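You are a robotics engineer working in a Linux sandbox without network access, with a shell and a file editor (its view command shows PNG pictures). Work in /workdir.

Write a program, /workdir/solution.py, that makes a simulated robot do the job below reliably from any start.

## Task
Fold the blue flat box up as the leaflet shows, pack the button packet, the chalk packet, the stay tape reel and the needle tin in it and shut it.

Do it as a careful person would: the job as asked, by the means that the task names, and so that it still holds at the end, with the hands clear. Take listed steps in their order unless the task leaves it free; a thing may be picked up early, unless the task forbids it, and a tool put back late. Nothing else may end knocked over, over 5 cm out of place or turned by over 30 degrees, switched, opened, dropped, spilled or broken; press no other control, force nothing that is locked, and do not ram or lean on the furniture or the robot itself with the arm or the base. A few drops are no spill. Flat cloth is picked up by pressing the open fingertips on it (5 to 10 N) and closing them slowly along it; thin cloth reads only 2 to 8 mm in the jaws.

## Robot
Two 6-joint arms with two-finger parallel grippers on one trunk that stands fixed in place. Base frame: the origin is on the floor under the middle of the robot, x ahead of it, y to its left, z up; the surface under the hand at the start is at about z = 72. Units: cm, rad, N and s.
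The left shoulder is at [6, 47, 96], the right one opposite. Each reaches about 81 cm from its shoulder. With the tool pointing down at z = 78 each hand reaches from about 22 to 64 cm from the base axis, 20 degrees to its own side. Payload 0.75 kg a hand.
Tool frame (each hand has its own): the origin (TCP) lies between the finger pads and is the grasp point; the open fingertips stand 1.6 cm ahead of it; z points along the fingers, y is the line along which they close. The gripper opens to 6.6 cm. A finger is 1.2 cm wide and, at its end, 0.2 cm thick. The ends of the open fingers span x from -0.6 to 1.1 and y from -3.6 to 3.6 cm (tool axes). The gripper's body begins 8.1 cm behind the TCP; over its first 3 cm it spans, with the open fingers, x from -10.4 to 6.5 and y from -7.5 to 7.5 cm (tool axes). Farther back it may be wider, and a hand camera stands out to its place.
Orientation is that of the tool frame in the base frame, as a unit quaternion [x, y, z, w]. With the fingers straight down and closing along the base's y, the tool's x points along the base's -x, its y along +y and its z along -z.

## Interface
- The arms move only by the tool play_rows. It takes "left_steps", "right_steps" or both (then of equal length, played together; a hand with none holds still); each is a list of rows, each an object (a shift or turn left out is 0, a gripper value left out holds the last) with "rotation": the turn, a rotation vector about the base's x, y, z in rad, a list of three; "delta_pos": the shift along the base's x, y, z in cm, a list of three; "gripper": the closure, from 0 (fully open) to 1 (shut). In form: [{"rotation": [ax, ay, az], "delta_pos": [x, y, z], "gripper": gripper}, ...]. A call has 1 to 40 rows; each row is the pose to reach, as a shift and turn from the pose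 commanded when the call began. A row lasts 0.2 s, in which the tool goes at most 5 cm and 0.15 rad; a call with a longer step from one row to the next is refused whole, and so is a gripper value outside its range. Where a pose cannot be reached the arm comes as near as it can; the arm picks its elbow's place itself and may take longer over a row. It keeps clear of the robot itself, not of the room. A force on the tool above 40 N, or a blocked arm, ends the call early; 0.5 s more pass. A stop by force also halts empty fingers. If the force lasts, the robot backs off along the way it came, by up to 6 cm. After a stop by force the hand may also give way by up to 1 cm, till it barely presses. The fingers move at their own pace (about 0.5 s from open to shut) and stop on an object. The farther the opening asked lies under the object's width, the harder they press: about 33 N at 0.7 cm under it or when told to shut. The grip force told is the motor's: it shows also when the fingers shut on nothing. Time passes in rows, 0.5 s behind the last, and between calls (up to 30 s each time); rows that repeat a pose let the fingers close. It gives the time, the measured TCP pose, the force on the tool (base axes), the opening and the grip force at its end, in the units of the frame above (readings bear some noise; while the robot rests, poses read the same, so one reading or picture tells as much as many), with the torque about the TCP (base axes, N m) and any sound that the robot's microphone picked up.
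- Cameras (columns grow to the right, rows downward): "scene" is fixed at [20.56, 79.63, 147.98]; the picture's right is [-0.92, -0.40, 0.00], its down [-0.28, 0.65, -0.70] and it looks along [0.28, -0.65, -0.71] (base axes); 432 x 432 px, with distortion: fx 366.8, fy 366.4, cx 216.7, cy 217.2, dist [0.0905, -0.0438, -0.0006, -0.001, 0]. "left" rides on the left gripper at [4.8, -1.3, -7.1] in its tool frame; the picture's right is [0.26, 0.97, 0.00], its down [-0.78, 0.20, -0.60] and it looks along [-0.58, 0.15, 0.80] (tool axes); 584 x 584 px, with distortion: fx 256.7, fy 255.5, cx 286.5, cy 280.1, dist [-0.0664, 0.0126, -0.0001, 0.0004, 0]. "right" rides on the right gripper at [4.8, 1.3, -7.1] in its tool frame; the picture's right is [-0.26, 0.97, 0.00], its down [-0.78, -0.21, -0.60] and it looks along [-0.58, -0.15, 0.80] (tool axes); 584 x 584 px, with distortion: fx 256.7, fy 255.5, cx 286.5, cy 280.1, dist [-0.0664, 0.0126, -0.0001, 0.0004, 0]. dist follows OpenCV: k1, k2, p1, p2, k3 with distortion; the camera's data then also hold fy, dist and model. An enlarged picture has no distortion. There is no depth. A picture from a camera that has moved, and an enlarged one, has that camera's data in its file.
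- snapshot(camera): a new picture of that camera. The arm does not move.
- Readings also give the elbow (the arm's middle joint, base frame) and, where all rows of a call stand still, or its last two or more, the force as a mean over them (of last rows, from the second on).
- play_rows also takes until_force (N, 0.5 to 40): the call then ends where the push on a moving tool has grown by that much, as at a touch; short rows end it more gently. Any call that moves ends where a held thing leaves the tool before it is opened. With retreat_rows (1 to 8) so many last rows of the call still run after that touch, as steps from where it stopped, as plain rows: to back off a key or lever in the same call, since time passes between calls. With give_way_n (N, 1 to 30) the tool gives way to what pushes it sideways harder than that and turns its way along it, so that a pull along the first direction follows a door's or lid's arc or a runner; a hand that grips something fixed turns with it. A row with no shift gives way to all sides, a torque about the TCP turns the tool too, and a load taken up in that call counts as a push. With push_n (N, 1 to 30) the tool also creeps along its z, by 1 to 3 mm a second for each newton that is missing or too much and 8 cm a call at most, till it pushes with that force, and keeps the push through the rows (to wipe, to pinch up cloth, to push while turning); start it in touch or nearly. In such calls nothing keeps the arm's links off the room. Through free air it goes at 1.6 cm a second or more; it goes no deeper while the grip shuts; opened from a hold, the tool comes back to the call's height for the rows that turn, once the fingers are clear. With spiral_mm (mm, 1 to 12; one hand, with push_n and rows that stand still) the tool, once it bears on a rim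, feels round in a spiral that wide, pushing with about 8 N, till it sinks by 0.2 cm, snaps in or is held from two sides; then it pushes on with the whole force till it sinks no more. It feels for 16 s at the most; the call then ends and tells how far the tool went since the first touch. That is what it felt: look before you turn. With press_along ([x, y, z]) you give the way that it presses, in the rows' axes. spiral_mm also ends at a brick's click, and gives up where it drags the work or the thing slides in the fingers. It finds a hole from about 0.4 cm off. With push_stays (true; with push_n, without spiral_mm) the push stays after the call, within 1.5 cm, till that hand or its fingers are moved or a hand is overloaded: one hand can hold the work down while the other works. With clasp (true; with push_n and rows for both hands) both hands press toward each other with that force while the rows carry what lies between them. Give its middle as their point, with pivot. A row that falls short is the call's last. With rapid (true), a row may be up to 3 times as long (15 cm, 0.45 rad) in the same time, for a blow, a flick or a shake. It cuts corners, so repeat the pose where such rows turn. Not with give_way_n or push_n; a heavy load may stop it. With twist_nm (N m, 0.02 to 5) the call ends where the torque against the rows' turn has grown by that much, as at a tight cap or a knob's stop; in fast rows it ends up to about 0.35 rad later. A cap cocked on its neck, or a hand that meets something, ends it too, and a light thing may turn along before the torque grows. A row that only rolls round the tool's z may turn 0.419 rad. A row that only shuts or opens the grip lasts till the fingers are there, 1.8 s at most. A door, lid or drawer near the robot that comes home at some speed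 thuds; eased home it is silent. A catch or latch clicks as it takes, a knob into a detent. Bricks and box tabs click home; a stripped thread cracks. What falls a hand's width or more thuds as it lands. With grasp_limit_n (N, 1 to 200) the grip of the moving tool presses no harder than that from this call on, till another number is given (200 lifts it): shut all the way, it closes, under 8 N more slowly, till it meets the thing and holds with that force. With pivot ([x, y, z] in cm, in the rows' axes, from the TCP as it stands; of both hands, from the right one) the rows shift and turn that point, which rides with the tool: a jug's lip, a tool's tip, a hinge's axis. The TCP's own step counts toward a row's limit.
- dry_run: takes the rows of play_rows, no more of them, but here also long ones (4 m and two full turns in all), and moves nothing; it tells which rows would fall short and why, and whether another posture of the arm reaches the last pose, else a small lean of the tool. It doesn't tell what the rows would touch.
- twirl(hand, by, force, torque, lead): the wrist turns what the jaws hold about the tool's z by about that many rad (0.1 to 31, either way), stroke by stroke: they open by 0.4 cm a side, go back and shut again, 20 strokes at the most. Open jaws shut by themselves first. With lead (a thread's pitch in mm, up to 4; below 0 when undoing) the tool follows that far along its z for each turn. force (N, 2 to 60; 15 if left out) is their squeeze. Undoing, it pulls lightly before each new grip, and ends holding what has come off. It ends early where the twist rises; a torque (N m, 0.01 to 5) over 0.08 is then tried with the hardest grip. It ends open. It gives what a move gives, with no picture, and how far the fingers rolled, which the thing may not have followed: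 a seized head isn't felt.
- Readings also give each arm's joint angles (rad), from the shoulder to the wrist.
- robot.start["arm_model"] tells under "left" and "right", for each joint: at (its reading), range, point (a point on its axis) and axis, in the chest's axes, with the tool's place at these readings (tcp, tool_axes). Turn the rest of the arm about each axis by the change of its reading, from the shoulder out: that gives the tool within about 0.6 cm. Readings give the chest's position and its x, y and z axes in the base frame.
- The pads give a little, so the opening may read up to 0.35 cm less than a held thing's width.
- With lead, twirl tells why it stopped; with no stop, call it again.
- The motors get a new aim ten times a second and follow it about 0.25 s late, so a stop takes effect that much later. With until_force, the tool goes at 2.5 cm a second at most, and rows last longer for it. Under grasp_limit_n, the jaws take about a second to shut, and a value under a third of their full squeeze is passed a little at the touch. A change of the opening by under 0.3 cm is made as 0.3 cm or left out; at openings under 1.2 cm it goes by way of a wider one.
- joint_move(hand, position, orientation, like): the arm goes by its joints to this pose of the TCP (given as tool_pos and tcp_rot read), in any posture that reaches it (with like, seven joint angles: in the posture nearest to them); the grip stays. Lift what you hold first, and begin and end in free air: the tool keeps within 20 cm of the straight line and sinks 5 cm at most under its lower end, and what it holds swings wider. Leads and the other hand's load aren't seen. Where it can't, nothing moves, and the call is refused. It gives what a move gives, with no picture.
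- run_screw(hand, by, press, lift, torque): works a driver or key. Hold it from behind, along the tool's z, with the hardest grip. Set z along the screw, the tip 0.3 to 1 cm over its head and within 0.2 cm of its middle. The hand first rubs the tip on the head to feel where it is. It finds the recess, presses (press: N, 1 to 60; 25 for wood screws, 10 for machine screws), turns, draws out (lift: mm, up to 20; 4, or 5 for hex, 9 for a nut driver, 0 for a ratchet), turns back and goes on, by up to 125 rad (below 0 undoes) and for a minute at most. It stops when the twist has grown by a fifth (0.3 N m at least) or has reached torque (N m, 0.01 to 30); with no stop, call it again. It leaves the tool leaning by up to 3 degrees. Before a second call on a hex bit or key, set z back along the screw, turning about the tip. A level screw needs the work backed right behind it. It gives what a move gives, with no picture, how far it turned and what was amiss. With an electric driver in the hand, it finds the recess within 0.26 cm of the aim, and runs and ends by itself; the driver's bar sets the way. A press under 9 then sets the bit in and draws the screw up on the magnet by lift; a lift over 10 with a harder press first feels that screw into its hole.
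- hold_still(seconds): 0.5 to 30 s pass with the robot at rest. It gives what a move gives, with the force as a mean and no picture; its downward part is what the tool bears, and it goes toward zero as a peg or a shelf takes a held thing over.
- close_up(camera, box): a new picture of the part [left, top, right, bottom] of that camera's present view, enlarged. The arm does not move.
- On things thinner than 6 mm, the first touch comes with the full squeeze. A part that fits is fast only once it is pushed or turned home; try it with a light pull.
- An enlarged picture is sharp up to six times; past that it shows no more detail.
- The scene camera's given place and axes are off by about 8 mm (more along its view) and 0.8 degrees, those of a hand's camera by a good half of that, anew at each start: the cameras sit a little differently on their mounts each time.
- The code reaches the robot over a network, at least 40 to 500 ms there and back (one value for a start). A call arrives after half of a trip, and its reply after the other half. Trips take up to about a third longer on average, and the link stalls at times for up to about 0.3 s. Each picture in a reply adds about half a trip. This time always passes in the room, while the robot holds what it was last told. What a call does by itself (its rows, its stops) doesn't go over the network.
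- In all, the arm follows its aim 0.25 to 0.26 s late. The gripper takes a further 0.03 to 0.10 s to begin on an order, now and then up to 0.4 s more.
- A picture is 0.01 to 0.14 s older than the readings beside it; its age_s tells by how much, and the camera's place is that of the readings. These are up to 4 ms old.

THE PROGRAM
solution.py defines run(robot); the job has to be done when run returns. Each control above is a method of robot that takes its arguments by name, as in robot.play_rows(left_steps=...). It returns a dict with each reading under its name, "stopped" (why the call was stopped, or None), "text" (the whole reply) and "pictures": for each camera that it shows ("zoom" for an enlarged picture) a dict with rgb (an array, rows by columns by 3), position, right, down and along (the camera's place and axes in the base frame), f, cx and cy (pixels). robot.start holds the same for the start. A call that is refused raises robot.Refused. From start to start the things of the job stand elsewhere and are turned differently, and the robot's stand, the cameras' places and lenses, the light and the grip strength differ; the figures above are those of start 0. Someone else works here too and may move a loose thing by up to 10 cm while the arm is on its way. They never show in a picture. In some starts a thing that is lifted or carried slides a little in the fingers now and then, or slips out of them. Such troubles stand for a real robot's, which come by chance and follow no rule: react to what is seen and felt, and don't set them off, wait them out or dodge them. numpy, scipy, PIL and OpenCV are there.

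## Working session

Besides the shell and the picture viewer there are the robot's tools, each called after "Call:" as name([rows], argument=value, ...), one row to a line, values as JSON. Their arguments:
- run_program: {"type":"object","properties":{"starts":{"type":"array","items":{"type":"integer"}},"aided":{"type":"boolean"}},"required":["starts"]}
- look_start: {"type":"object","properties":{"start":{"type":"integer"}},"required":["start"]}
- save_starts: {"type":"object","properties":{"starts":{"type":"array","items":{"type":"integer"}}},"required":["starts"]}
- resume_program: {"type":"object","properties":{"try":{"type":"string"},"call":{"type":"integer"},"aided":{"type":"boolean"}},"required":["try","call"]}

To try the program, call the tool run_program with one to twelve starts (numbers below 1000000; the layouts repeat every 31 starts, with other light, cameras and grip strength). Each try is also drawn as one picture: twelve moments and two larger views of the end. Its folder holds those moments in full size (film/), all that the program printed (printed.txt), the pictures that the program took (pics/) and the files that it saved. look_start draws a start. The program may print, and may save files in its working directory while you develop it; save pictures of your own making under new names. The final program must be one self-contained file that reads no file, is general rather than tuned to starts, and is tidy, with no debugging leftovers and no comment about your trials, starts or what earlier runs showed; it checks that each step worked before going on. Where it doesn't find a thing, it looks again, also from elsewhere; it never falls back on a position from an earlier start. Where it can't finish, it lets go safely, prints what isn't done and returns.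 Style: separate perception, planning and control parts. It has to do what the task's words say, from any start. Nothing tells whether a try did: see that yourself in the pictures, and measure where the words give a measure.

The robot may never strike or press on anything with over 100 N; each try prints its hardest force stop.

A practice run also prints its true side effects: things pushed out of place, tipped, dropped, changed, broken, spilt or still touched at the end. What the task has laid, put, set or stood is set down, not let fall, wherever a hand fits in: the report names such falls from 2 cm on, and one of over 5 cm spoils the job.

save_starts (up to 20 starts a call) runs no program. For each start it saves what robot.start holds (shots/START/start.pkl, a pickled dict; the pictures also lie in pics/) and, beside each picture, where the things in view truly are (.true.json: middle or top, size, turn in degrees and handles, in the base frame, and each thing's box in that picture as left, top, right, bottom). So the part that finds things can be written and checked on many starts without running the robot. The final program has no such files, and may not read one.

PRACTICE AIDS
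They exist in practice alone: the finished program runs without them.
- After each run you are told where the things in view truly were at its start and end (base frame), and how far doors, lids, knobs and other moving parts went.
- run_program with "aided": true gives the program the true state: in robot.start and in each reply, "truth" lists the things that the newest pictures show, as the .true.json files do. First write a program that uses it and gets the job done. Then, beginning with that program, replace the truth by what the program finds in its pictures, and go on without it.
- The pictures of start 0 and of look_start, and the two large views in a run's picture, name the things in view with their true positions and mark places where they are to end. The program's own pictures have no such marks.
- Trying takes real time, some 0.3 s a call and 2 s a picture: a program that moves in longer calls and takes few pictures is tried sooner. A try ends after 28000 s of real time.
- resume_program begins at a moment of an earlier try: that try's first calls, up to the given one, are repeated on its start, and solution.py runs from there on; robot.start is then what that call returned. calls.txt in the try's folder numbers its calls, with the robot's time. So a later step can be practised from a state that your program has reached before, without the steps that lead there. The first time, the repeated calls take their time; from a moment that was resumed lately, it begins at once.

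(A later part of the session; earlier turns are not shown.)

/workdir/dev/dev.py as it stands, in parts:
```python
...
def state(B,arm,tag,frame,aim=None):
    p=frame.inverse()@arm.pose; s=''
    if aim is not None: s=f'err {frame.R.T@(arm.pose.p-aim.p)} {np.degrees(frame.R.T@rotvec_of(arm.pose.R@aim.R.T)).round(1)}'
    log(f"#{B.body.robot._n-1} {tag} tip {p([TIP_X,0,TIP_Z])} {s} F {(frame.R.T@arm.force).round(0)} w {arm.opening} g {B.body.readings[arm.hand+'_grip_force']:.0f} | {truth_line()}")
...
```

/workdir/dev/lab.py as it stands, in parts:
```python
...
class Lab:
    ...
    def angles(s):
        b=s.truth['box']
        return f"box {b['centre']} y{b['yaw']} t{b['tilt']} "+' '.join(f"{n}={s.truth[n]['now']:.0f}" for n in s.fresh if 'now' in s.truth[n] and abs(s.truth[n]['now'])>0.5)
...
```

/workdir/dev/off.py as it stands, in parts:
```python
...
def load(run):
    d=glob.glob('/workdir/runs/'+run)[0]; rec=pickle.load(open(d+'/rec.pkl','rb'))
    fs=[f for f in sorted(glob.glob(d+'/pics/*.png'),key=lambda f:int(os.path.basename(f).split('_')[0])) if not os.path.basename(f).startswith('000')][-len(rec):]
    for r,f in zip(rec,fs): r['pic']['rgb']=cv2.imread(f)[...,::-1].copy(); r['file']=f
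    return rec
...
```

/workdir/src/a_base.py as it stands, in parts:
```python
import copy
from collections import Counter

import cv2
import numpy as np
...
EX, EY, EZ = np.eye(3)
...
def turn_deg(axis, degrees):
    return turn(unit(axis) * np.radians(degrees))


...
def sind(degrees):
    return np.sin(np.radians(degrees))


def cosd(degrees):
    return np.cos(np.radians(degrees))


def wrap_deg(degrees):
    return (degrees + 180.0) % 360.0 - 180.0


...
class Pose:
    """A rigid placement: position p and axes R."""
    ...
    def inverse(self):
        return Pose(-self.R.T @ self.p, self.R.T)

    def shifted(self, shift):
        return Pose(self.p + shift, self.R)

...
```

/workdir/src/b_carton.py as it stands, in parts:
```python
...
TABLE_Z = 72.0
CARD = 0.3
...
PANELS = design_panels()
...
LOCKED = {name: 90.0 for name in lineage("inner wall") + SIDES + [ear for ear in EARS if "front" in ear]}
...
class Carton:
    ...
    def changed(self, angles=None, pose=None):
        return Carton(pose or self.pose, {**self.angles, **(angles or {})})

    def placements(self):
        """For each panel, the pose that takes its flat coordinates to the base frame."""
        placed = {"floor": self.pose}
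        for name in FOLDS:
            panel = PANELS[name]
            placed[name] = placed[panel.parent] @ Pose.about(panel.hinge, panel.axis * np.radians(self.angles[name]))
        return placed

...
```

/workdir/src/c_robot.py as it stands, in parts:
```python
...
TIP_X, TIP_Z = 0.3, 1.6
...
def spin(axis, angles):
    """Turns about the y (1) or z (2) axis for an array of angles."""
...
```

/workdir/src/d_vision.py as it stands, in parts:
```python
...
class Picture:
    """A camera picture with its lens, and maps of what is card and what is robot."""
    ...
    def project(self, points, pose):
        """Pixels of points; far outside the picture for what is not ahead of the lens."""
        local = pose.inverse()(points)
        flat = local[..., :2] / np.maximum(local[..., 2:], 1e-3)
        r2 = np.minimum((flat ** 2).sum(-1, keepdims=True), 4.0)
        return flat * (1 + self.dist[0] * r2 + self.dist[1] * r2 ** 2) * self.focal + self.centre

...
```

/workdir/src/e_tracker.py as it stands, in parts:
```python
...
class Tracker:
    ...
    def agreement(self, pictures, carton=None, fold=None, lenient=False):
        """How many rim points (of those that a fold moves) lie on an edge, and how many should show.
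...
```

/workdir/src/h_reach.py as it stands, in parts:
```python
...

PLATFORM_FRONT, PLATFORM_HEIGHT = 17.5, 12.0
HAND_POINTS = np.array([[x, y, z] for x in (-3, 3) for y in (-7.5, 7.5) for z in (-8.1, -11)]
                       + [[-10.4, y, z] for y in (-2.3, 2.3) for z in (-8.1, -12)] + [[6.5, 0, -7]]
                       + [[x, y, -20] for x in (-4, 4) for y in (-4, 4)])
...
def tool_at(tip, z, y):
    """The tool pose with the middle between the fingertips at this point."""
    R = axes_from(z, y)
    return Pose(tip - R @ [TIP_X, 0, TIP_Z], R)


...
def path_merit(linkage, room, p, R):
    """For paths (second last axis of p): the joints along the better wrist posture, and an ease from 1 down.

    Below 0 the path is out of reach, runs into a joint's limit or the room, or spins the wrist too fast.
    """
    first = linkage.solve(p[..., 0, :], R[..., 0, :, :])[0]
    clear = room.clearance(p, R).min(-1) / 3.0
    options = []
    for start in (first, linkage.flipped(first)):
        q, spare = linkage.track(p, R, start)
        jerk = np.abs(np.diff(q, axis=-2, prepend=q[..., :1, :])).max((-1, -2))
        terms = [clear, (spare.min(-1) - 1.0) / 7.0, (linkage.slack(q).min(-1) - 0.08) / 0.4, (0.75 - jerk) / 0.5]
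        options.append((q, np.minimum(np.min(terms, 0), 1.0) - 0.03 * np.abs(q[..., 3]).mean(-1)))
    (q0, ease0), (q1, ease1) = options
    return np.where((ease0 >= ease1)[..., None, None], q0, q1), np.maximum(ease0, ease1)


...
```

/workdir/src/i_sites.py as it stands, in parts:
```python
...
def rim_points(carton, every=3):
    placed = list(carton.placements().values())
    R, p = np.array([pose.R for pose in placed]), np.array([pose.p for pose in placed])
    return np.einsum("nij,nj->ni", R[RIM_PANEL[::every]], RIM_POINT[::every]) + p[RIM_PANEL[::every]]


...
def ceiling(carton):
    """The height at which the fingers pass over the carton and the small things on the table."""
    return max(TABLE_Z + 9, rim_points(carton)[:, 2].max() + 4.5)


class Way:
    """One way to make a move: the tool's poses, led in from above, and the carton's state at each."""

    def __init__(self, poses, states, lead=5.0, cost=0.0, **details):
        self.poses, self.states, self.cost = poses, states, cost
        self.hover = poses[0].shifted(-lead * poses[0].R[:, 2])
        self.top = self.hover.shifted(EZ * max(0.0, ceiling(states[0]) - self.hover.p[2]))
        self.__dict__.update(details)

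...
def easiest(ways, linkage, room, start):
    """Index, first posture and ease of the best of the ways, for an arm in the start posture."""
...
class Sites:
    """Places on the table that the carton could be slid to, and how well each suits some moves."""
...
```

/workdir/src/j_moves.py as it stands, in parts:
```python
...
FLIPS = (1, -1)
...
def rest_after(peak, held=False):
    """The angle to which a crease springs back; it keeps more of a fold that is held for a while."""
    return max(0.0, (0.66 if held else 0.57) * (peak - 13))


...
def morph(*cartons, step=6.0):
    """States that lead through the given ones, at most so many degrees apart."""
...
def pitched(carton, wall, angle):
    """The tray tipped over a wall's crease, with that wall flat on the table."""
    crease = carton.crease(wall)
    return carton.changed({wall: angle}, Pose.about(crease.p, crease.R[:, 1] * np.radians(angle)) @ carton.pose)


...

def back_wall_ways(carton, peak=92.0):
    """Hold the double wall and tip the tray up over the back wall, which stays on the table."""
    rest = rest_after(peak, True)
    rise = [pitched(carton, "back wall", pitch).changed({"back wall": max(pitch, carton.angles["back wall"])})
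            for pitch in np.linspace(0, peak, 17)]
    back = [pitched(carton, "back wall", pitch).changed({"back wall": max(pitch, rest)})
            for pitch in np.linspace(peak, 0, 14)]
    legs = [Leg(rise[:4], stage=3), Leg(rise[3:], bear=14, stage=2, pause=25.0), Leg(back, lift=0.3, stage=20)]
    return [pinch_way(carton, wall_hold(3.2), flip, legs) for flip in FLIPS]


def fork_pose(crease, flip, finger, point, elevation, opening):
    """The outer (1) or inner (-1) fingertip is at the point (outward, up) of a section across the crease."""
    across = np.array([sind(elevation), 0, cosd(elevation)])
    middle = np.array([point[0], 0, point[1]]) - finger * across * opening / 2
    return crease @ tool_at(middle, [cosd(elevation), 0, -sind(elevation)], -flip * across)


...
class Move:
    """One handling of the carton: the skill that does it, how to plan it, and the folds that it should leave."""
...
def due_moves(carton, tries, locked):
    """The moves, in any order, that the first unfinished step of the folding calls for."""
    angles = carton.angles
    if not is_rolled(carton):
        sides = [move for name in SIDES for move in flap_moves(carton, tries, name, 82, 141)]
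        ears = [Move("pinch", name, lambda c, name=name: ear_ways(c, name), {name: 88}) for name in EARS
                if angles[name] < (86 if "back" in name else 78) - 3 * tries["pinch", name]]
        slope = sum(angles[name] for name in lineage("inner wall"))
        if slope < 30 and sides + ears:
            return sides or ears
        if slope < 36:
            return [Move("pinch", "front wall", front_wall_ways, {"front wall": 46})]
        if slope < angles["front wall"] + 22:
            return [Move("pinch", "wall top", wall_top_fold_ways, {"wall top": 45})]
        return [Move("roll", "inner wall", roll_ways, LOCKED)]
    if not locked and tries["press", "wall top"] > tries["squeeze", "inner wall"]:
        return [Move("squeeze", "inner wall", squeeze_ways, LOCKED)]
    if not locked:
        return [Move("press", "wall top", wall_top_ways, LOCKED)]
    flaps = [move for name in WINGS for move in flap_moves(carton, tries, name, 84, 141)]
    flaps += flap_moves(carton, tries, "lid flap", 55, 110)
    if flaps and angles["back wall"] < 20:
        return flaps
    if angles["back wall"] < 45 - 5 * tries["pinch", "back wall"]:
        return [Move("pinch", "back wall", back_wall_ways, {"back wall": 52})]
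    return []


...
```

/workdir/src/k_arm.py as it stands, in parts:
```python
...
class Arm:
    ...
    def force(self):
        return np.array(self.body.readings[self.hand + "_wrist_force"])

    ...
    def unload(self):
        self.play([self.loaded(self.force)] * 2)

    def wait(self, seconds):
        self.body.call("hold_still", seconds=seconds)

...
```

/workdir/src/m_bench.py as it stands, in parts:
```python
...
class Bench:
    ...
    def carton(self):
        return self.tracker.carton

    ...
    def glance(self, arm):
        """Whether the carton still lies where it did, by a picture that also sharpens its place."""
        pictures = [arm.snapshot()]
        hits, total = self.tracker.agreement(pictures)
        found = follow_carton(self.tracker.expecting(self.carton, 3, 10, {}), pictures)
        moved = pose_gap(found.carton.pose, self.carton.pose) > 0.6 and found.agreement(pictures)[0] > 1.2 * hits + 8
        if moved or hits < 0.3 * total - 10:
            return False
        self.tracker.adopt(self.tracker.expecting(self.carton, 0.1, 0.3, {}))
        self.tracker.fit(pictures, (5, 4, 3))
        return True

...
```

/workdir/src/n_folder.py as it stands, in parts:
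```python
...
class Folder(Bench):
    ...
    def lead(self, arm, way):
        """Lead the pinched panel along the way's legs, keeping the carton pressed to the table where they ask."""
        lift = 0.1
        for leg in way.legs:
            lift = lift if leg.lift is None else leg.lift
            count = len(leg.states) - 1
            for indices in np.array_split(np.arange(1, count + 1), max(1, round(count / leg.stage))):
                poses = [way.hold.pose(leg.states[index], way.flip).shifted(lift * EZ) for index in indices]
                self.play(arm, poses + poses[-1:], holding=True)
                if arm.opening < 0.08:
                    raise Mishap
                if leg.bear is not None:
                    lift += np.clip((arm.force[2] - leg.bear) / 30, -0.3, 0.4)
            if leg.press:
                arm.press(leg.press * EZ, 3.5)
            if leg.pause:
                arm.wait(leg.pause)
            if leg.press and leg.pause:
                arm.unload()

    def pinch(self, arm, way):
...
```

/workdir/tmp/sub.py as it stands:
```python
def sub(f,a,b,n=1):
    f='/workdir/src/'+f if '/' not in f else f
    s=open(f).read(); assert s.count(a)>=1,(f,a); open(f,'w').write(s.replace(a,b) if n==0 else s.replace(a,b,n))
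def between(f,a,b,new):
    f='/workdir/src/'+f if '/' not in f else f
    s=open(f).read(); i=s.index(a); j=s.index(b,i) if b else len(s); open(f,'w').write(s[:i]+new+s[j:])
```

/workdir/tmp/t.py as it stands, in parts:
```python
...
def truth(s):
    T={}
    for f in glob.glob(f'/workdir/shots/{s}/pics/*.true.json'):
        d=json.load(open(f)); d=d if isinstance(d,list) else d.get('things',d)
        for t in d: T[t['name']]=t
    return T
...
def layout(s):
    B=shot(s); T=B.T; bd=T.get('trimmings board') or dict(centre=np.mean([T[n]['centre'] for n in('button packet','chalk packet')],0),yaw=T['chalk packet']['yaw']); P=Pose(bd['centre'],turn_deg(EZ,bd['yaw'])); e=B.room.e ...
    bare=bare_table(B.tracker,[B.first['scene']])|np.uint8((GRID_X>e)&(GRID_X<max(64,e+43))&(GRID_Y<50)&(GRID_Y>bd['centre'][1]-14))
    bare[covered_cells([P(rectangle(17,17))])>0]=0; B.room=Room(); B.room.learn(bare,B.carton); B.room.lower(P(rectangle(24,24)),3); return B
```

Call:
resume_program(try="056_start13", call=424, aided=true)

```text
start 13: the program ran to its end; ended at 1545 s after 363 calls; force stops 0; side effects: none; picture: runs/057_start13/film.png
truly, at the start (base frame, cm): blue flat box middle [32.7, 22.6, 72.1], turned -115.0 degrees; button packet middle [42.3, -9.8, 73.6], turned 154.0 degrees; blue flat box inside top [32.9, 22.6, 72.3], turned -115.0 degrees; chalk packet middle [30.8, -13.8, 73.6], turned 154.0 degrees; stay tape reel middle [34.6, -6.1, 73.6], turned 154.0 degrees; needle tin middle [38.5, -17.6, 73.6], turned 154.0 degrees; blue flat box back wall middle [41.6, 18.5, 72.1], turned to -0.0 degrees (shut 90.0, open 0.0); blue flat box right side middle [27.8, 12.2, 72.1], turned to 0.0 degrees (shut 90.0, open 0.0);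 blue flat box right back ear middle [36.6, 8.1, 72.1], turned to 0.0 degrees (shut 90.0, open 0.0); blue flat box left side middle [37.6, 33.0, 72.1], turned to 0.0 degrees (shut 90.0, open 0.0); blue flat box left back ear middle [46.4, 28.9, 72.1], turned to 0.0 degrees (shut 90.0, open 0.0); blue flat box lid middle [49.9, 14.5, 72.1], turned to 0.0 degrees (shut 90.0, open 0.0); blue flat box front wall middle [23.9, 26.8, 72.1], turned to -0.0 degrees (shut 90.0, open 0.0); trimmings board middle [36.6, -11.8, 72.4], turned 154.0 degrees; blue flat box wall top middle [21.4, 27.9, 72.1], turned to -0.0 degrees (shut 90.0, open 0.0); blue flat box right lid wing middle [45.8, 4.9, 72.1], turned to 0.0 degrees (shut 90.0, open 0.0)
truly, at the end (base frame, cm): blue flat box middle [50.0, 45.2, 72.1], turned 106.0 degrees; button packet middle [42.3, -9.8, 73.6], turned 154.0 degrees; blue flat box inside top [49.8, 45.1, 72.3], turned 106.0 degrees; chalk packet middle [30.8, -13.8, 73.6], turned 154.0 degrees; stay tape reel middle [34.6, -6.1, 73.6], turned 154.0 degrees; needle tin middle [38.5, -17.6, 73.6], turned 154.0 degrees; blue flat box wall top middle [56.8, 47.1, 76.9], turned to 88.4 degrees (shut 90.0, open 0.0); blue flat box front wall middle [57.2, 47.2, 74.5], turned to 89.4 degrees (shut 90.0, open 0.0); blue flat box inner wall middle [56.5, 47.0, 74.6], turned to 90.8 degrees (shut 90.0, open 0.0); blue flat box left side middle [52.5, 36.4, 74.5], turned to 89.3 degrees (shut 90.0, open 0.0); blue flat box right side middle [47.5, 54.0, 74.5], turned to 89.3 degrees (shut 90.0, open 0.0); blue flat box left back ear middle [45.1, 37.0, 74.5], turned to 92.6 degrees (shut 90.0, open 0.0); blue flat box right back ear middle [41.4, 49.5, 74.5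], turned to 89.7 degrees (shut 90.0, open 0.0); blue flat box back wall middle [41.2, 42.7, 73.7], turned to 40.7 degrees (shut 90.0, open 0.0); blue flat box left lid wing middle [37.7, 32.4, 81.2], turned to 82.4 degrees (shut 90.0, open 0.0); blue flat box lid middle [34.3, 40.7, 79.6], turned to -1.0 degrees (shut 90.0, open 0.0)
truly, parts that move: blue flat box back wall turns from 90 (shut) to 0 (open) degrees: -0 at the start, -1.1 to 91.8 on the way, 40.7 at the end; blue flat box right side turns from 90 (shut) to 0 (open) degrees: 0 at the start, 0 to 90.5 on the way, 89.3 at the end; blue flat box right back ear turns from 90 (shut) to 0 (open) degrees: 0 at the start, 0 to 121.3 on the way, 89.7 at the end; blue flat box left side turns from 90 (shut) to 0 (open) degrees: 0 at the start, 0 to 90.3 on the way, 89.3 at the end; blue flat box left back ear turns from 90 (shut) to 0 (open) degrees: 0 at the start, 0 to 121.7 on the way, 92.6 at the end; blue flat box lid turns from 90 (shut) to 0 (open) degrees: 0 at the start, -1 to 0.6 on the way, -1 at the end; blue flat box front wall turns from 90 (shut) to 0 (open) degrees: -0 at the start, -0 to 90.5 on the way, 89.4 at the end; blue flat box wall top turns from 90 (shut) to 0 (open) degrees: -0 at the start, -0 to 98.4 on the way, 88.4 at the end
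```

```bash
cd /workdir && head -3 runs/056_start13/calls.txt; grep -n "hold_still" runs/056_start13/calls.txt | tail -5; ./sheet.py v_ -s 300 -c 4 | cut -c1-190
```

```text
1 2.0 s joint_move
2 4.0 s joint_move
3 4.2 s snapshot
371:371 739.9 s hold_still
406:406 798.8 s hold_still
424:424 821.4 s hold_still
452:452 860.2 s hold_still
474:474 893.3 s hold_still
m17 #425 pry LLW e(0, 0.91) v2:0.91 (32.2,42.8,-167)[0.2,-0.3,-0] FW90? WT90 IW90? LS90 LFE90 LBE91 LLW4 RS90? RFE90? RBE87
   ! 468 play_rows stopped in row 2 (left hand): the held thing left the tool; the commanded pose is now the measured one []
m18 #447 pry LLW e(0, 0.92) v2:0.91 (31.7,42.9,-167)[0.3,-0.4,-0] FW90 WT90 IW90 LS90 LFE90 LBE91 LLW27 RS90? RFE90 RBE88
   ! 493 play_rows stopped in row 2 (left hand): the held thing left the tool; the commanded pose is now the measured one []
m19 #477 pry LLW e(0, 0.98) v2:0.92 (31.5,43.0,-169)[0.2,-0.4,-0] FW90 WT90 IW90 LS90 LFE90 LBE91 LLW59 RS90? RFE90 RBE88
m20 #502 pinch LLW e(3, 0.79) v2:0.89 (31.1,42.8,-169)[0.2,-0.4,-0] FW90 WT90 IW90 LS90 LFE90 LBE91 LLW83 RS90? RFE90 RBE88
m21 #521 pry FLAP e(1, 0.87) v2:0.87 (30.7,43.6,-169)[0.3,-0.4,-0] FW90? WT90 IW90? FLAP14 LS90 LFE90? LBE89 LLW82 RS90 RFE90? RBE88
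   ! 562 play_rows stopped in row 2 (left hand): the held thing left the tool; the commanded pose is now the measured one []
m22 #546 pry FLAP e(1, 0.9) v2:0.92 (30.4,45.4,-171)[0.4,-0.3,-0] FW90 WT90 IW90 FLAP35? LS90 LFE90 LBE91 LLW84 RS90? RFE90? RBE87
m23 #571 pinch FLAP e(2, 0.58) v2:0.86 (30.2,45.6,-171)[0.3,-0.3,-0] FW90? WT90 IW90? FLAP65 LS90 LFE90 LBE90 LLW83 RS90? RFE90? RBE87
   REFUSED joint_move was refused: it found no way there; nothing moved {'position': array([20.05, 45.31, 87.6 ]), 'like': array([-0.09, -0.81,  0.  ,  2.88,  0.2 ,  0.82, -0.24])} [-0.234, 
   REFUSED joint_move was refused: it found no way there; nothing moved {'position': array([20.05, 45.31, 87.6 ]), 'like': array([-0.09, -0.81,  0.  ,  2.88,  0.2 ,  0.82, -0.24])} [-0.169, 
   REFUSED joint_move was refused: it found no way there; nothing moved {'position': array([20.05, 45.31, 87.6 ]), 'like': array([-0.09, -0.81,  0.  ,  2.88,  0.2 ,  0.82, -0.24])} [-0.222, 
m24 #590 pinch >(51,46,109) e(1, 0.78) MOVED v2:0.83 (30.2,45.8,-170)[0.3,-0.5,-1] FW90 WT90 IW90 FLAP65? LS90 LFE90 LBE90 LLW83? RS90 RFE90 RBE87
m25 #601 pinch >(51,46,110) e(1, 0.78) v2:0.85 (50.9,45.3,109)[0.1,-0.3,-0] FW90 WT90 IW90 FLAP65? LS90 LFE90 LBE90 LLW84? RS90 RFE90 RBE87
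m26 #618 pry RLW e(0, 0.8) glance 0.15 v2:0.85 (50.6,45.6,109)[0.4,-0.5,-0] FW90 WT90 IW90 FLAP66? LS90? LFE90? LBE91? LLW83? RS90 RFE90 RBE88
m27 #641 pry RLW e(0, 0.78) v2:0.86 (50.5,45.8,110)[0.3,-0.6,-1] FW90 WT90 IW90 FLAP66? LS90? LFE90? LBE91? LLW83? RS90 RFE90 RBE88 RLW7
   ! 684 play_rows stopped in row 2 (left hand): the held thing left the tool; the commanded pose is now the measured one []
m28 #664 pry RLW e(0, 0.77) v2:0.85 (50.3,45.9,110)[0.4,-0.6,-1] FW90? WT90 IW90 FLAP67/64 LS90? LFE90? LBE91 LLW83? RS90 RFE90 RBE88 RLW28
   ! 709 play_rows stopped in row 2 (left hand): the held thing left the tool; the commanded pose is now the measured one []
m29 #693 pry RLW e(0, 0.93) v2:0.82 (50.2,46.2,109)[0.3,-0.6,-0] FW90? WT90 IW90 FLAP67/64 LS90? LFE90? LBE91 LLW83? RS90 RFE90 RBE88 RLW53
m30 #718 pinch RLW e(1, 0.55) v2:0.91 (50.5,46.1,109)[0.3,-0.5,-1] FW90? WT90 IW90? FLAP66/64 LS90 LFE90? LBE90 LLW84 RS90 RFE90? RBE87 RLW85
m31 #737 pinch BW e(1, 0.43) MOVED v2:0.85 (50.6,46.0,109)[0.2,-0.4,-1] FW90 WT90 IW90 FLAP66? LS90 LFE90 LBE90 LLW85? RS90 RFE90 RBE87 RLW85?
  #747 l glide/desce tip [-0.36 -7.18  5.61] el 89 F [-1. -0.  2.] M [ 0.1 -0.1  0.1] w 2.7 | BW=-0
  #748 l glide/settl tip [-0.1  -7.02  5.42] el 90 F [0. 2. 1.] M [-0.  0. -0.] w 2.7 | BW=-0
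  #749 l glide/take tip [-0.03 -6.97  1.61] el 90 F [0. 1. 2.] M [ 0.1  0.  -0.1] w 2.7 | BW=-0
  #750 l play/take tip [ 0.   -7.01  1.59] el 90 F [-0.  2.  4.] M [ 0.1  0.  -0.1] w 0.81 | BW=-0
  #751 l play/lead tip [ 0.56 -5.95  4.95] el 74 F [-2. -6. -1.] M [ 0.5 -0.1  0.1] w 0.85 | BW=11
  #752 l play/lead tip [ 0.04 -3.95  9.63] el 55 F [-2. -4. -1.] M [0.4 0.1 0.2] w 0.85 | BW=22
  #753 l play/lead tip [-0.13 -1.64 11.45] el 44 F [-2. -4. -1.] M [0.4 0.2 0. ] w 0.89 | BW=34
  #754 l play/lead tip [ 0.09  0.82 12.82] el 32 F [-2. -3.  0.] M [0.4 0.3 0.1] w 0.89 | BW=52
  #755 l play/lead tip [-0.02  3.5  13.93] el 20 F [ 1. -1.  6.] M [ 0.4  0.2 -0.2] w 0.89 | BW=65
  #756 l play/lead tip [ 0.05  6.1  14.46] el 7 F [ 1. -0. 15.] M [ 0.5 -0.   0. ] w 0.93 | BW=76
  #757 l play/lead tip [ 0.04  9.35 14.52] el -4 F [ 3.  1. 31.] M [ 0.1 -0.1 -0.3] w 0.89 | BW=89 LID=0
  #759 l play/lead tip [-0.5  -6.97  1.54] el 87 F [ 3. 13. 26.] M [ 0.  -0.4  0.1] w 0.85 | BW=41
  #760 l pinch/perfo tip [-0.4  -6.58  0.01] el 86 F [ 1.  3. 10.] M [ 0.1 -0.1  0. ] w 2.96 | BW=39
  #761 l glide/leave tip [-0.08 -5.66  2.17] el 83 F [-1. -0. -3.] M [-0.   0.1  0. ] w 2.92 | BW=39
  #762 l glide/leave tip [-0.39 -7.25  8.64] el 86 F [ 0. -0. -3.] M [-0. -0. -0.] w 6.59 | BW=39
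m32 #744 pinch BW e(1, 0.42) v2:0.87 (50.3,46.0,108)[0.2,-0.5,-1] FW90 WT90 IW90 BW38 FLAP65? LS90 LFE90 LBE90 LLW85? RS90 RFE90 RBE88 RLW84?
  #768 l glide/desce tip [ 0.05 -7.06  6.81] el 89 F [-0. -1.  2.] M [ 0.1 -0.  -0. ] w 2.7 | BW=39
  #769 l glide/settl tip [ 0.14 -6.62  5.12] el 89 F [2. 7. 1.] M [-0.1  0.  -0. ] w 2.7 | BW=39
  #770 l glide/settl tip [-0.02 -7.01  5.55] el 90 F [1. 4. 1.] M [ 0.  -0.  -0.1] w 2.7 | BW=39
  #771 l glide/take tip [-0.25 -7.47  1.88] el 89 F [-0. -1.  1.] M [ 0.1 -0.   0.1] w 2.7 | BW=39
  #772 l play/take tip [-0.24 -7.29  1.73] el 89 F [-2. -4.  5.] M [0.1 0.  0. ] w 0.85 | BW=39
  #773 l play/lead tip [ 0.45 -5.62  4.84] el 74 F [-2. -6. -1.] M [ 0.3  0.2 -0. ] w 0.85 | BW=40
  #774 l play/lead tip [-0.16 -3.54  9.66] el 55 F [-3. -5. -4.] M [0.  0.  0.1] w 0.85 | BW=39
  #775 l play/lead tip [-0.05 -1.75 11.5 ] el 44 F [-2. -4. -2.] M [ 0.2  0.2 -0. ] w 0.85 | BW=45
  #776 l play/lead tip [ 0.13  0.76 13.02] el 32 F [-2. -2.  1.] M [0.2 0.2 0.1] w 0.85 | BW=56
  #777 l play/lead tip [ 0.14  3.2  13.98] el 20 F [ 2. -2.  8.] M [ 0.3  0.2 -0.1] w 0.85 | BW=66
  #778 l play/lead tip [ 0.09  6.07 14.56] el 7 F [ 2. -3. 19.] M [ 0.2 -0.1 -0.1] w 0.89 | BW=78
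  #779 l play/lead tip [ 0.1   9.61 14.4 ] el -4 F [ 1. -2. 33.] M [0.1 0.  0.3] w 0.85 | BW=92
  #781 l play/lead tip [-0.96 -6.75  1.71] el 86 F [ 4. 13. 27.] M [ 0.1 -0.2 -0. ] w 0.85 | BW=42
  #782 l pinch/perfo tip [-0.77 -6.29  0.03] el 86 F [ 1.  2. 12.] M [ 0.2 -0.2  0. ] w 3.0 | BW=40
  #783 l glide/leave tip [-0.47 -5.42  2.3 ] el 83 F [-1. -1. -3.] M [-0.   0.1 -0. ] w 2.92 | BW=40
  #784 l glide/leave tip [-0.65 -7.35 19.07] el 85 F [-0.  2. -3.] M [-0.1  0.  -0. ] w 6.59 | BW=41
m33 #765 pinch BW e(1, 0.4) v2:0.87 (49.8,45.7,107)[0.2,-0.5,-1] FW90 WT90 IW90 BW40 FLAP63? LS90 LFE90 LBE89/93 LLW85? RS90 RFE90 RBE88 RLW84?
checkpoint folded 787
end #363 clock 1544.9 real 881

/workdir/runs/057_start13 0
```

```bash
cd /workdir && cat > tmp/i.py <<'E'
exec(open('/workdir/tmp/t.py').read())
import os
ims=[]
S=sorted(int(d) for d in os.listdir('/workdir/shots'))
print(S)
for s in S[:20]:
    st=pickle.load(open(f'/workdir/shots/{s}/start.pkl','rb')); T=truth(s); c=np.mean([T[n]['centre'] for n in('button packet','chalk packet') if n in T],0)
    p=Picture('right',st['pictures']['right']); g=np.linspace(-9,9,200); X,Y=np.meshgrid(g,g); P=np.stack([c[0]-Y,c[1]-X,0*X+74.5],-1)
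    ims.append(cv2.remap(p.rgb,*np.float32(p.project(P,p.pose)).transpose(2,0,1),cv2.INTER_LINEAR))
cv2.imwrite('/workdir/tmp/s.png',np.vstack([np.hstack(ims[i:i+5]) for i in range(0,20,5)])[...,::-1])
print({k:v for k,v in truth(0).items() if 'box' not in k})
E
python3 tmp/i.py; python3 - <<'E'
import pickle,glob,numpy as np
q=[r[2]['left_joint angles'] for f in glob.glob('/workdir/runs/05*/calls.pkl') for r in pickle.load(open(f,'rb')) if 'left_joint angles' in r[2]]
q=np.array(q); print(q.min(0),q.max(0),np.percentile(q[:,3],[90,99]))
st=pickle.load(open('/workdir/shots/0/start.pkl','rb')); print(st['arm_model']['left']['range'])
E
```

```text
[0, 1, 2, 3, 4, 5, 6, 7, 8, 9, 10, 11, 12, 13, 14, 15, 16, 17, 18, 19]
{'button packet': {'name': 'button packet', 'centre': [59.9, -22.7, 73.6], 'size': [5.2, 3.8, 1.7], 'yaw': 144.0, 'tilt': 0, 'foot_top_z': [72.8, 74.5]}, 'chalk packet': {'name': 'chalk packet', 'centre': [47.9, -24.5, 73.6], 'size': [4.8, 4.2, 1.7], 'yaw': 144.0, 'tilt': 0, 'foot_top_z': [72.8, 74.5], 'box': [-22, 186, -10, 193]}, 'stay tape reel': {'name': 'stay tape reel', 'centre': [53.0, -17.6, 73.6], 'size': [4.4, 4.4, 1.7], 'yaw': 144.0, 'tilt': 0, 'foot_top_z': [72.8, 74.5]}, 'needle tin': {'name': 'needle tin', 'centre': [54.8, -29.6, 73.6], 'size': [4.1, 4.1, 1.7], 'yaw': 144.0, 'tilt': 0, 'foot_top_z': [72.8, 74.5]}, 'trimmings board': {'name': 'trimmings board', 'centre': [53.9, -23.6, 72.4], 'size': [17.0, 17.0, 0.8], 'yaw': 144.0, 'tilt': 0, 'foot_top_z': [72.0, 72.8], 'box': [-23, 164, 70, 309]}}
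[-1.061 -0.761  0.     0.846 -2.299 -0.613 -2.836] [1.524 1.03  0.    2.873 1.927 1.965 2.758] [2.4786  2.66809]
[[-3.05433, 3.05433], [-1.81514, 1.22173], [0.0, 0.0], [0.03491, 3.10669], [-3.05433, 3.05433], [-1.8326, 2.19911], [-3.05433, 3.05433]]
```

View /workdir/tmp/s.png

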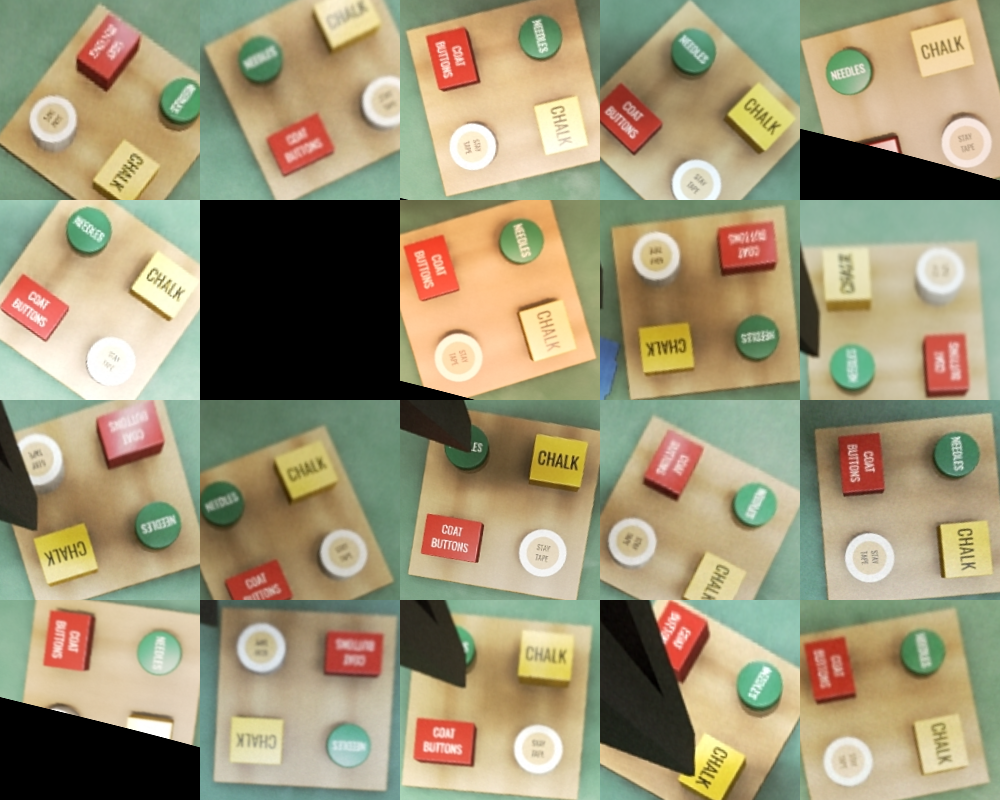

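```bash
cd /workdir && python3 - <<'E'
exec(open('/workdir/tmp/sub.py').read())
sub('n_folder.py','''                arm.wait(leg.pause)
            if leg.press and leg.pause:
                arm.unload()
''','''                arm.wait(leg.pause)
                if arm.force[2] > 10:
                    arm.unload()
''')
sub('j_moves.py','''    if angles["back wall"] < 45 - 5 * tries["pinch", "back wall"]:
        return [Move("pinch", "back wall", back_wall_ways, {"back wall": 52})]''','''    if angles["back wall"] < 28:
        return [Move("pinch", "back wall", back_wall_ways, {"back wall": 40})]''')
sub('j_moves.py','''    rest = rest_after(peak, True)
    rise = [pitched(carton, "back wall"''','''    rest = rest_after(peak)
    rise = [pitched(carton, "back wall"''')
sub('j_moves.py','def back_wall_ways(carton, peak=92.0)','def back_wall_ways(carton, peak=88.0)')
sub('j_moves.py','bear=14, stage=2, pause=25.0','bear=12, stage=2, pause=15.0')
sub('h_reach.py','''(0.75 - jerk) / 0.5]
''','''(0.75 - jerk) / 0.5,
                 (TIGHTEST_ELBOW - q[..., 2].max(-1)) / 0.25]
''')
sub('h_reach.py','PLATFORM_FRONT, PLATFORM_HEIGHT = 17.5, 12.0\n','PLATFORM_FRONT, PLATFORM_HEIGHT = 17.5, 12.0\nTIGHTEST_ELBOW = 2.87\n')
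sub('m_bench.py','''        hits, total = self.tracker.agreement(pictures)
''','''        hits, total = self.tracker.agreement(pictures, lenient=True)
''')
s=open('/workdir/src/b_carton.py').read()
open('/workdir/src/b_carton.py','w').write(s+'''

# ---------------------------------------------------------------- the things to be packed

ITEM_HEIGHT = 1.7


class Item:
    """A thing to pack: its size, the range of its tints, and where it lies (pose of the middle of its foot)."""

    def __init__(self, name, length, width, green, yellow):
        self.name, self.length, self.width, self.green, self.yellow = name, length, width, green, yellow
        self.is_round, self.pose, self.place = length == width, None, None

    def outline(self, count=40):
        """Points round the rim, and the outward direction at each."""
        if self.is_round:
            normals = spin(2, np.arange(count) * 2 * np.pi / count)[..., 0]
            return normals * self.width / 2, normals
        normals = np.repeat([EX, EY, -EX, -EY], count // 4, axis=0)
        along = np.cross(EZ, normals) * np.tile(np.linspace(-0.85, 0.85, count // 4), 4)[:, None]
        return (normals + along) * [self.length / 2, self.width / 2, 0], normals


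def wanted_items():
    return [Item("button packet", 5.2, 3.8, (-3.0, -0.42), (-0.5, 3.0)),
            Item("needle tin", 4.1, 4.1, (0.2, 3.0), (-0.6, 0.6)),
            Item("chalk packet", 4.8, 4.2, (-0.3, 0.12), (0.2, 3.0)),
            Item("stay tape reel", 4.4, 4.4, (-0.2, 0.1), (-0.3, 0.25))]
''')
E
cat > src/l_packing.py <<'E'


# ---------------------------------------------------------------- planning: packing and shutting

PLACES = [(-3.9, 3.6), (3.9, 3.6), (-3.9, -2.4), (3.9, -2.4)]
LEANS = (0, 15, -15, 30, -30)
HOOK_OPENING, NUDGE_OPENING = 5.5, 4.0
SHUT = {"back wall": 90.0, "lid": 90.0, "lid flap": 90.0, "left lid wing": 88.0, "right lid wing": 88.0}


def grip_pose(foot, azimuth, lean):
    """The tool at an item's flanks: closing along this azimuth in the item's frame, and leaning about that line."""
    across = turn_deg(EZ, azimuth)[:, 0]
    down = turn_deg(across, lean) @ -EZ
    return foot @ tool_at(1.15 * EZ + 0.65 * down / cosd(lean), down, across)


def pick_ways(carton, item, others, lean):
    """Grips on an item whose fingers keep off the other items and the carton."""
    azimuths = range(0, 360, 30) if item.is_round else (90, 270)
    things = np.vstack([rim_points(carton, 1)] + [other.pose(other.outline()[0]) for other in others])
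    ways = []
    for azimuth in azimuths:
        pose = grip_pose(item.pose, azimuth, lean)
        fingers = pose([[TIP_X, side * 3.7, TIP_Z - 0.5] for side in (-1, 1)])
        gap = np.linalg.norm((fingers[:, None] - things)[..., :2], axis=-1).min()
        if gap > 0.5:
            ways.append(Way([pose], [carton], 4.5, cost=max(0.0, 1.5 - gap) / 3 + abs(lean) / 200, azimuth=azimuth,
                            lean=lean, clears=TABLE_Z + 7.5))
    return ways


def place_ways(carton, place, lean):
    """Lower an item straight down to its place, with the fingers closing parallel to the front wall."""
    foot = carton.pose @ Pose([*place, CARD / 2])
    ways = []
    for azimuth in (0, 180):
        pose = grip_pose(foot, azimuth, lean)
        shank = carton.pose.inverse()(pose.p - 3.0 / cosd(lean) * pose.R[:, 2])
        if shank[1] > -4.6:
            ways.append(Way([pose.shifted(7 * EZ), pose], [carton] * 2, 0.0, cost=abs(lean) / 200, foot=foot,
                            clears=TABLE_Z + 7.5))
    return ways


def lid_slope(carton):
    return carton.angles["back wall"] + carton.angles["lid"]


def hook_pose(carton, flip, steepest):
    """The upper fingertip lies on the outside of the lid, the lower one behind the back wall."""
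    crease, slope = carton.crease("back wall"), lid_slope(carton)
    along = np.interp(slope, [72, 100], [11.7, 5.0])
    overhang = (PANELS["lid"].length - along) * np.tan(np.radians(max(0.0, 200 - steepest - slope)))
    standoff = CARD / 2 + np.interp(slope, [110, 150], [0.25, 0.05]) + overhang
    point = crease.inverse()(carton.placements()["lid"](PANELS["lid"].hinge + [0, along, -standoff]))[[0, 2]]
    backing = np.degrees(np.arcsin(np.clip((CARD / 2 - point[0]) / HOOK_OPENING, 0, 1)))
    return fork_pose(crease, flip, -1, point, min(steepest, 180 - backing), HOOK_OPENING)


def lid_at(carton, lid, flap=None):
    return carton.changed({"back wall": 90.0, "lid": lid, "lid flap": flap or carton.angles["lid flap"]})


def hook_ways(carton):
    """From behind, push the back wall up and the lid over till it is ajar; later follow it down."""
    upright = carton.changed({"back wall": 88.0, "lid": np.clip(carton.angles["lid"], 12.0, 55.0)})
    raising = morph(carton.changed({"lid": carton.angles["lid"] - 7}), upright, lid_at(carton, 60), step=4.0)
    states = raising + [lid_at(carton, 78, 100), lid_at(carton, 88, 90)]
    return [Way([hook_pose(state, flip, steepest) for state in states], states, cost=cost)
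            for steepest, cost in ((135, 0.0), (125, 0.1)) for flip in FLIPS]


def nudge_ways(carton):
    """From the front, back the tray; then bend the flap in and lead it past the double wall; then press the lid."""
    def on_flap(state, gap=0.0):
        placed = state.placements()["lid flap"]
        corner = 0.5 * abs(placed.R[:, 2] @ carton.pose.R @ [0, sind(elevation), cosd(elevation)])
        return carton.pose.inverse()(placed(PANELS["lid flap"].hinge + [0, 1.9, -CARD / 2 - corner - gap]))

    ajar, shut = lid_at(carton, 60), carton.changed(SHUT)
    tucking = morph(ajar, lid_at(carton, 60, 108), lid_at(carton, 76, 108))
    ways = []
    for elevation, cost in ((45, 0.0), (35, 0.05), (57, 0.15)):
        ahead = np.array([0, cosd(elevation), -sind(elevation)])
        backing = np.array([0, -7.65 - 0.5 * sind(elevation), 3.2])
        parts = {"back": ([backing], [carton]),
                 "tuck": ([backing - 4 * ahead, [0, -10.5, 11.5], on_flap(ajar, 2.0)] + [on_flap(s) for s in tucking],
                          [ajar] * 3 + tucking),
                 "clear": ([on_flap(tucking[-1]) - 3.5 * ahead], tucking[-1:]),
                 "press": ([[0, -7.0, 9.0], [0, -5.0, 5.8]], [shut] * 2)}
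        for flip in FLIPS:
            poses = {name: [carton.pose @ tool_at(np.array(tip), ahead, flip * EX) for tip in tips]
                     for name, (tips, _) in parts.items()}
            ways.append(Way(sum(poses.values(), []), sum((states for _, states in parts.values()), []), cost=cost,
                            parts=poses, clears=TABLE_Z + 9))
    return ways


def shutting_ease(sites, linkages):
    ease = sites.ease(nudge_ways(sites.carton), linkages["right"], np.ones(len(sites.yaws), bool))
    return np.minimum(ease, sites.ease(hook_ways(sites.carton), linkages["left"], ease > 0.1))


def packing_scores(sites, linkages, jobs):
    """Scores each site by the items that some arm can bring to it and by how well it suits the shutting.

    A job is a place in the carton with the grips, as hand, lean and ease, by which its item can be picked up.
    """
    scores, eases = np.zeros(len(sites.yaws)), {}
    for place, grips in jobs:
        best = np.zeros(len(scores))
        for hand, lean, ease in grips:
            if (place, hand, lean) not in eases:
                eases[place, hand, lean] = sites.ease(place_ways(sites.carton, place, lean), linkages[hand], best < 0.5)
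            best = np.maximum(best, np.minimum(ease, eases[place, hand, lean]))
        scores += np.clip(best / 0.4, 0, 1) * 1.5
    return scores + np.clip(shutting_ease(sites, linkages) / 0.5, 0, 1) * (2.0 if jobs else 3.0) * (
        scores > 1.0 if jobs else 1.0)
E
python3 - <<'E'
exec(open('/workdir/tmp/sub.py').read())
sub('i_sites.py','''    def __init__(self, poses, states, lead=5.0, cost=0.0, **details):''','''    def __init__(self, poses, states, lead=5.0, cost=0.0, clears=None, **details):''')
sub('i_sites.py','max(0.0, ceiling(states[0]) - self.hover.p[2])','max(0.0, (clears or ceiling(states[0])) - self.hover.p[2])')
E
cat > tmp/p.py <<'E'
exec(open('/workdir/tmp/t.py').read())
ang={**LOCKED,'left back ear':90,'right back ear':90,'back wall':40,'lid flap':65,'left lid wing':84,'right lid wing':84}
for s in map(int,sys.argv[1:]):
    B=layout(s); t0=time.time(); c=B.carton.changed(ang); L=B.tracker.linkages; items=wanted_items()
    for it in items: it.pose=Pose([*B.T[it.name]['centre'][:2],72.8],turn_deg(EZ,B.T[it.name]['yaw'])) if it.name in B.T else None
    items=[i for i in items if i.pose]
    far=c.changed(pose=Pose([200,0,72]))
    jobs=[]
    for it,pl in zip(items,PLACES):
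        g=[(h,l,easiest(pick_ways(far,it,[o for o in items if o is not it],l),L[h],B.room,B.arms[h].joints)[2]) for l in LEANS for h in('right','left')]
        jobs.append((pl,[x for x in g if x[2]>0.1]))
    S=Sites(c,B.room,np.arange(-180,180,8)); e=shutting_ease(S,L); t1=time.time(); sc=packing_scores(S,L,jobs); b=np.argmax(sc+.01*e)
    P=S.pose(b); print(s,f'edge {B.room.edge:.0f} board',np.mean([i.pose.p[:2] for i in items],0).round(),len(items),'n',len(S.yaws),'shut>.3',(e>.3).sum(),f'max {e.max():.2f} best {sc[b]:.2f} n {(sc>sc[b]-.2).sum()} at',P.p[:2].round(),round(P.yaw),f'e {e[b]:.2f}',[''.join(sorted({h[0] for h,_,_ in g})) for _,g in jobs],f'{t1-t0:.1f} {time.time()-t1:.1f}',flush=True)
E
nproc; (python3 tmp/p.py 0 1 2 3 4 5 6 7 8 9 & python3 tmp/p.py 10 11 12 13 14 15 16 17 18 19; wait) 2>&1 | sort -n
```

```text
2
0 edge 29 board [ 54. -24.] 4 n 11436 shut>.3 374 max 0.96 best 7.63 n 9 at [38. -4.] -2 e 0.87 ['r', 'r', 'r', 'r'] 8.3 19.6
1 edge 17 board [ 40. -18.] 4 n 6255 shut>.3 316 max 0.91 best 8.00 n 7 at [32.  2.] -6 e 0.72 ['r', 'r', 'r', 'r'] 5.5 11.1
2 edge 20 board [ 37. -12.] 4 n 9048 shut>.3 283 max 0.94 best 6.47 n 2 at [33.  6.] 8 e 0.52 ['r', 'r', 'r', 'lr'] 7.2 17.1
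3 edge 21 board [40. -9.] 4 n 6459 shut>.3 158 max 0.82 best 4.93 n 2 at [32. 12.] 3 e 0.52 ['r', 'r', 'r', 'lr'] 5.1 11.2
4 edge 18 board [ 32. -10.] 4 n 6996 shut>.3 233 max 0.91 best 7.13 n 2 at [32. 10.] -7 e 0.50 ['lr', 'lr', 'r', 'r'] 6.3 14.6
5 edge 24 board [ 40. -24.] 4 n 11056 shut>.3 509 max 0.96 best 8.00 n 27 at [34. -2.] -5 e 0.67 ['r', 'r', 'r', 'r'] 8.7 20.4
6 edge 26 board [45. -0.] 4 n 5647 shut>.3 18 max 0.52 best 6.74 n 2 at [35. 20.] -11 e 0.45 ['lr', 'lr', 'l', 'lr'] 4.5 8.3
7 edge 20 board [ 36. -16.] 4 n 7878 shut>.3 376 max 0.92 best 7.71 n 1 at [32.  4.] -6 e 0.52 ['r', 'r', 'r', 'lr'] 6.3 13.5
8 edge 18 board [40.  1.] 4 n 4917 shut>.3 21 max 0.59 best 7.75 n 5 at [31. 20.] -10 e 0.59 ['lr', 'lr', 'lr', 'lr'] 4.4 8.1
9 edge 24 board [45. -5.] 4 n 8624 shut>.3 117 max 0.78 best 4.42 n 2 at [33. 14.] -16 e 0.60 ['r', 'lr', 'r', 'r'] 6.8 15.0
10 edge 20 board [37.  2.] 4 n 5093 shut>.3 7 max 0.47 best 7.59 n 1 at [32. 22.] -7 e 0.40 ['lr', 'lr', 'lr', 'lr'] 4.9 8.4
11 edge 18 board [ 43. -13.] 4 n 9855 shut>.3 283 max 0.92 best 7.23 n 2 at [30.  4.] 2 e 0.52 ['lr', 'r', 'r', 'r'] 8.8 19.0
12 edge 18 board [30.  4.] 4 n 3029 shut>.3 6 max 0.42 best 7.16 n 11 at [35. 22.] -19 e 0.29 ['lr', 'lr', 'lr', 'lr'] 2.9 4.9
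13 edge 20 board [ 37. -12.] 4 n 7935 shut>.3 268 max 0.91 best 5.46 n 4 at [32. 10.] 1 e 0.71 ['r', 'r', 'r', 'lr'] 6.2 15.0
14 edge 17 board [35. -4.] 4 n 4689 shut>.3 101 max 0.80 best 7.14 n 1 at [32. 14.] 1 e 0.62 ['lr', 'lr', 'r', 'lr'] 4.1 9.5
15 edge 18 board [ 37. -20.] 4 n 8268 shut>.3 437 max 0.96 best 8.00 n 22 at [33.  2.] -12 e 0.76 ['r', 'r', 'r', 'r'] 7.2 15.7
16 edge 19 board [ 36. -22.] 4 n 10277 shut>.3 568 max 0.94 best 8.00 n 35 at [37. -2.] -8 e 0.88 ['r', 'r', 'r', 'r'] 8.3 18.8
17 edge 22 board [ 45. -11.] 4 n 6021 shut>.3 268 max 0.94 best 6.05 n 3 at [32.  8.] -3 e 0.62 ['lr', 'r', 'r', 'r'] 4.9 10.3
18 edge 26 board [ 53. -10.] 4 n 5630 shut>.3 184 max 0.94 best 6.36 n 1 at [36.  2.] -24 e 0.60 ['', 'r', 'r', 'r'] 4.4 7.0
19 edge 20 board [ 38. -16.] 4 n 5751 shut>.3 297 max 0.94 best 7.76 n 1 at [32.  4.] -7 e 0.67 ['r', 'r', 'r', 'lr'] 4.8 10.4
```

```bash
cd /workdir && python3 - <<'E'
exec(open('/workdir/tmp/sub.py').read())
sub('l_packing.py','LEANS = (0, 15, -15, 30, -30)','LEANS = (0, 15, -15, 28, -28, 40, -40)')
sub('l_packing.py','range(0, 360, 30) if item.is_round else (90, 270)','range(0, 360, 30 if item.is_round else 90)')
sub('l_packing.py','''            ways.append(Way([pose], [carton], 4.5, cost=max(0.0, 1.5 - gap) / 3 + abs(lean) / 200, azimuth=azimuth,
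                            lean=lean, clears=TABLE_Z + 7.5))''','''            span = item.width if azimuth % 180 else item.length
            cost = max(0.0, 1.5 - gap) / 3 + (span - item.width) / 10 + abs(lean) / 300
            ways.append(Way([pose], [carton], 4.5, cost, CARRY_Z, azimuth=azimuth, span=span))''')
sub('l_packing.py','''0.0, cost=abs(lean) / 200, foot=foot,
                            clears=TABLE_Z + 7.5))''','''0.0, abs(lean) / 300, CARRY_Z, foot=foot))''')
sub('l_packing.py','HOOK_OPENING, NUDGE_OPENING = 5.5, 4.0\n','HOOK_OPENING, NUDGE_OPENING = 5.5, 4.0\nCARRY_Z = TABLE_Z + 8.5\n')
between('l_packing.py','def packing_scores',None,'''def packing_scores(sites, linkages, places, grips):
    """Scores each site by how many items can be brought to it, and by how well it then suits the shutting.

    The grips tell for each item by which hand and lean it can be picked up, and with what ease.
    """
    shutting = np.clip(shutting_ease(sites, linkages) / 0.5, 0, 1)
    if not grips:
        return 3 * shutting
    wanted = np.abs(wrap_deg(sites.yaws + sites.carton.pose.yaw)) < 60
    placing = {(place, hand, lean): sites.ease(place_ways(sites.carton, place, lean), linkages[hand], wanted)
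               for place in places for hand, lean in {key for options in grips for key in options}}
    packing = [{place: np.max([0 * shutting] + [np.minimum(ease, placing[place, hand, lean])
                                                for (hand, lean), ease in options.items()], 0) for place in places}
               for options in grips]
    scores = np.max([sum(np.interp(item[place], [0.08, 0.15, 0.5], [0, 1, 1.5]) for item, place in zip(packing, order))
                     for order in permutations(places)], 0)
    return scores + 2 * shutting * (scores > 1)
''')
sub('a_base.py','from collections import Counter\n','from collections import Counter\nfrom itertools import permutations\n')
sub('tmp/p.py','''        jobs.append((pl,[x for x in g if x[2]>0.1]))''','''        jobs.append({(h,l):e for h,l,e in g if e>0.1})''')
sub('tmp/p.py','packing_scores(S,L,jobs)','packing_scores(S,L,PLACES,jobs)')
sub('tmp/p.py',"[''.join(sorted({h[0] for h,_,_ in g})) for _,g in jobs]","[''.join(sorted({h[0] for h,_ in g}))+'%.1f'%max(g.values(),default=0) for g in jobs]")
E
(python3 tmp/p.py 2 3 9 10 & python3 tmp/p.py 12 13 17 18; wait) 2>&1 | sort -n
```

```text
2 edge 20 board [ 37. -12.] 4 n 9048 shut>.3 283 max 0.94 best 7.73 n 7 at [33.  6.] 8 e 0.52 ['lr1.0', 'r1.0', 'r1.0', 'lr1.0'] 7.6 13.3
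3 edge 21 board [40. -9.] 4 n 6459 shut>.3 158 max 0.82 best 7.00 n 1 at [30. 12.] 3 e 0.52 ['lr1.0', 'lr0.8', 'r1.0', 'lr1.0'] 5.4 9.3
9 edge 24 board [45. -5.] 4 n 8624 shut>.3 117 max 0.78 best 5.00 n 3 at [32. 12.] 0 e 0.50 ['r1.0', 'lr0.8', 'lr0.2', 'r0.7'] 6.7 12.5
10 edge 20 board [37.  2.] 4 n 5093 shut>.3 7 max 0.47 best 7.59 n 1 at [32. 22.] -7 e 0.40 ['lr0.7', 'lr0.9', 'lr1.0', 'lr1.0'] 4.5 8.0
12 edge 18 board [30.  4.] 4 n 3029 shut>.3 6 max 0.42 best 7.16 n 10 at [35. 22.] -19 e 0.29 ['lr0.9', 'lr1.0', 'lr0.8', 'lr0.9'] 3.5 4.8
13 edge 20 board [ 37. -12.] 4 n 7935 shut>.3 268 max 0.91 best 7.14 n 3 at [32. 10.] -7 e 0.75 ['r1.0', 'r1.0', 'r1.0', 'lr1.0'] 6.5 11.7
17 edge 22 board [ 45. -11.] 4 n 6021 shut>.3 268 max 0.94 best 7.14 n 2 at [32.  8.] -3 e 0.62 ['lr0.9', 'r0.8', 'r0.9', 'r1.0'] 4.8 7.1
18 edge 26 board [ 53. -10.] 4 n 5630 shut>.3 184 max 0.94 best 7.44 n 5 at [36.  2.] -24 e 0.60 ['r0.3', 'r0.8', 'r1.0', 'r0.6'] 4.5 6.3
```

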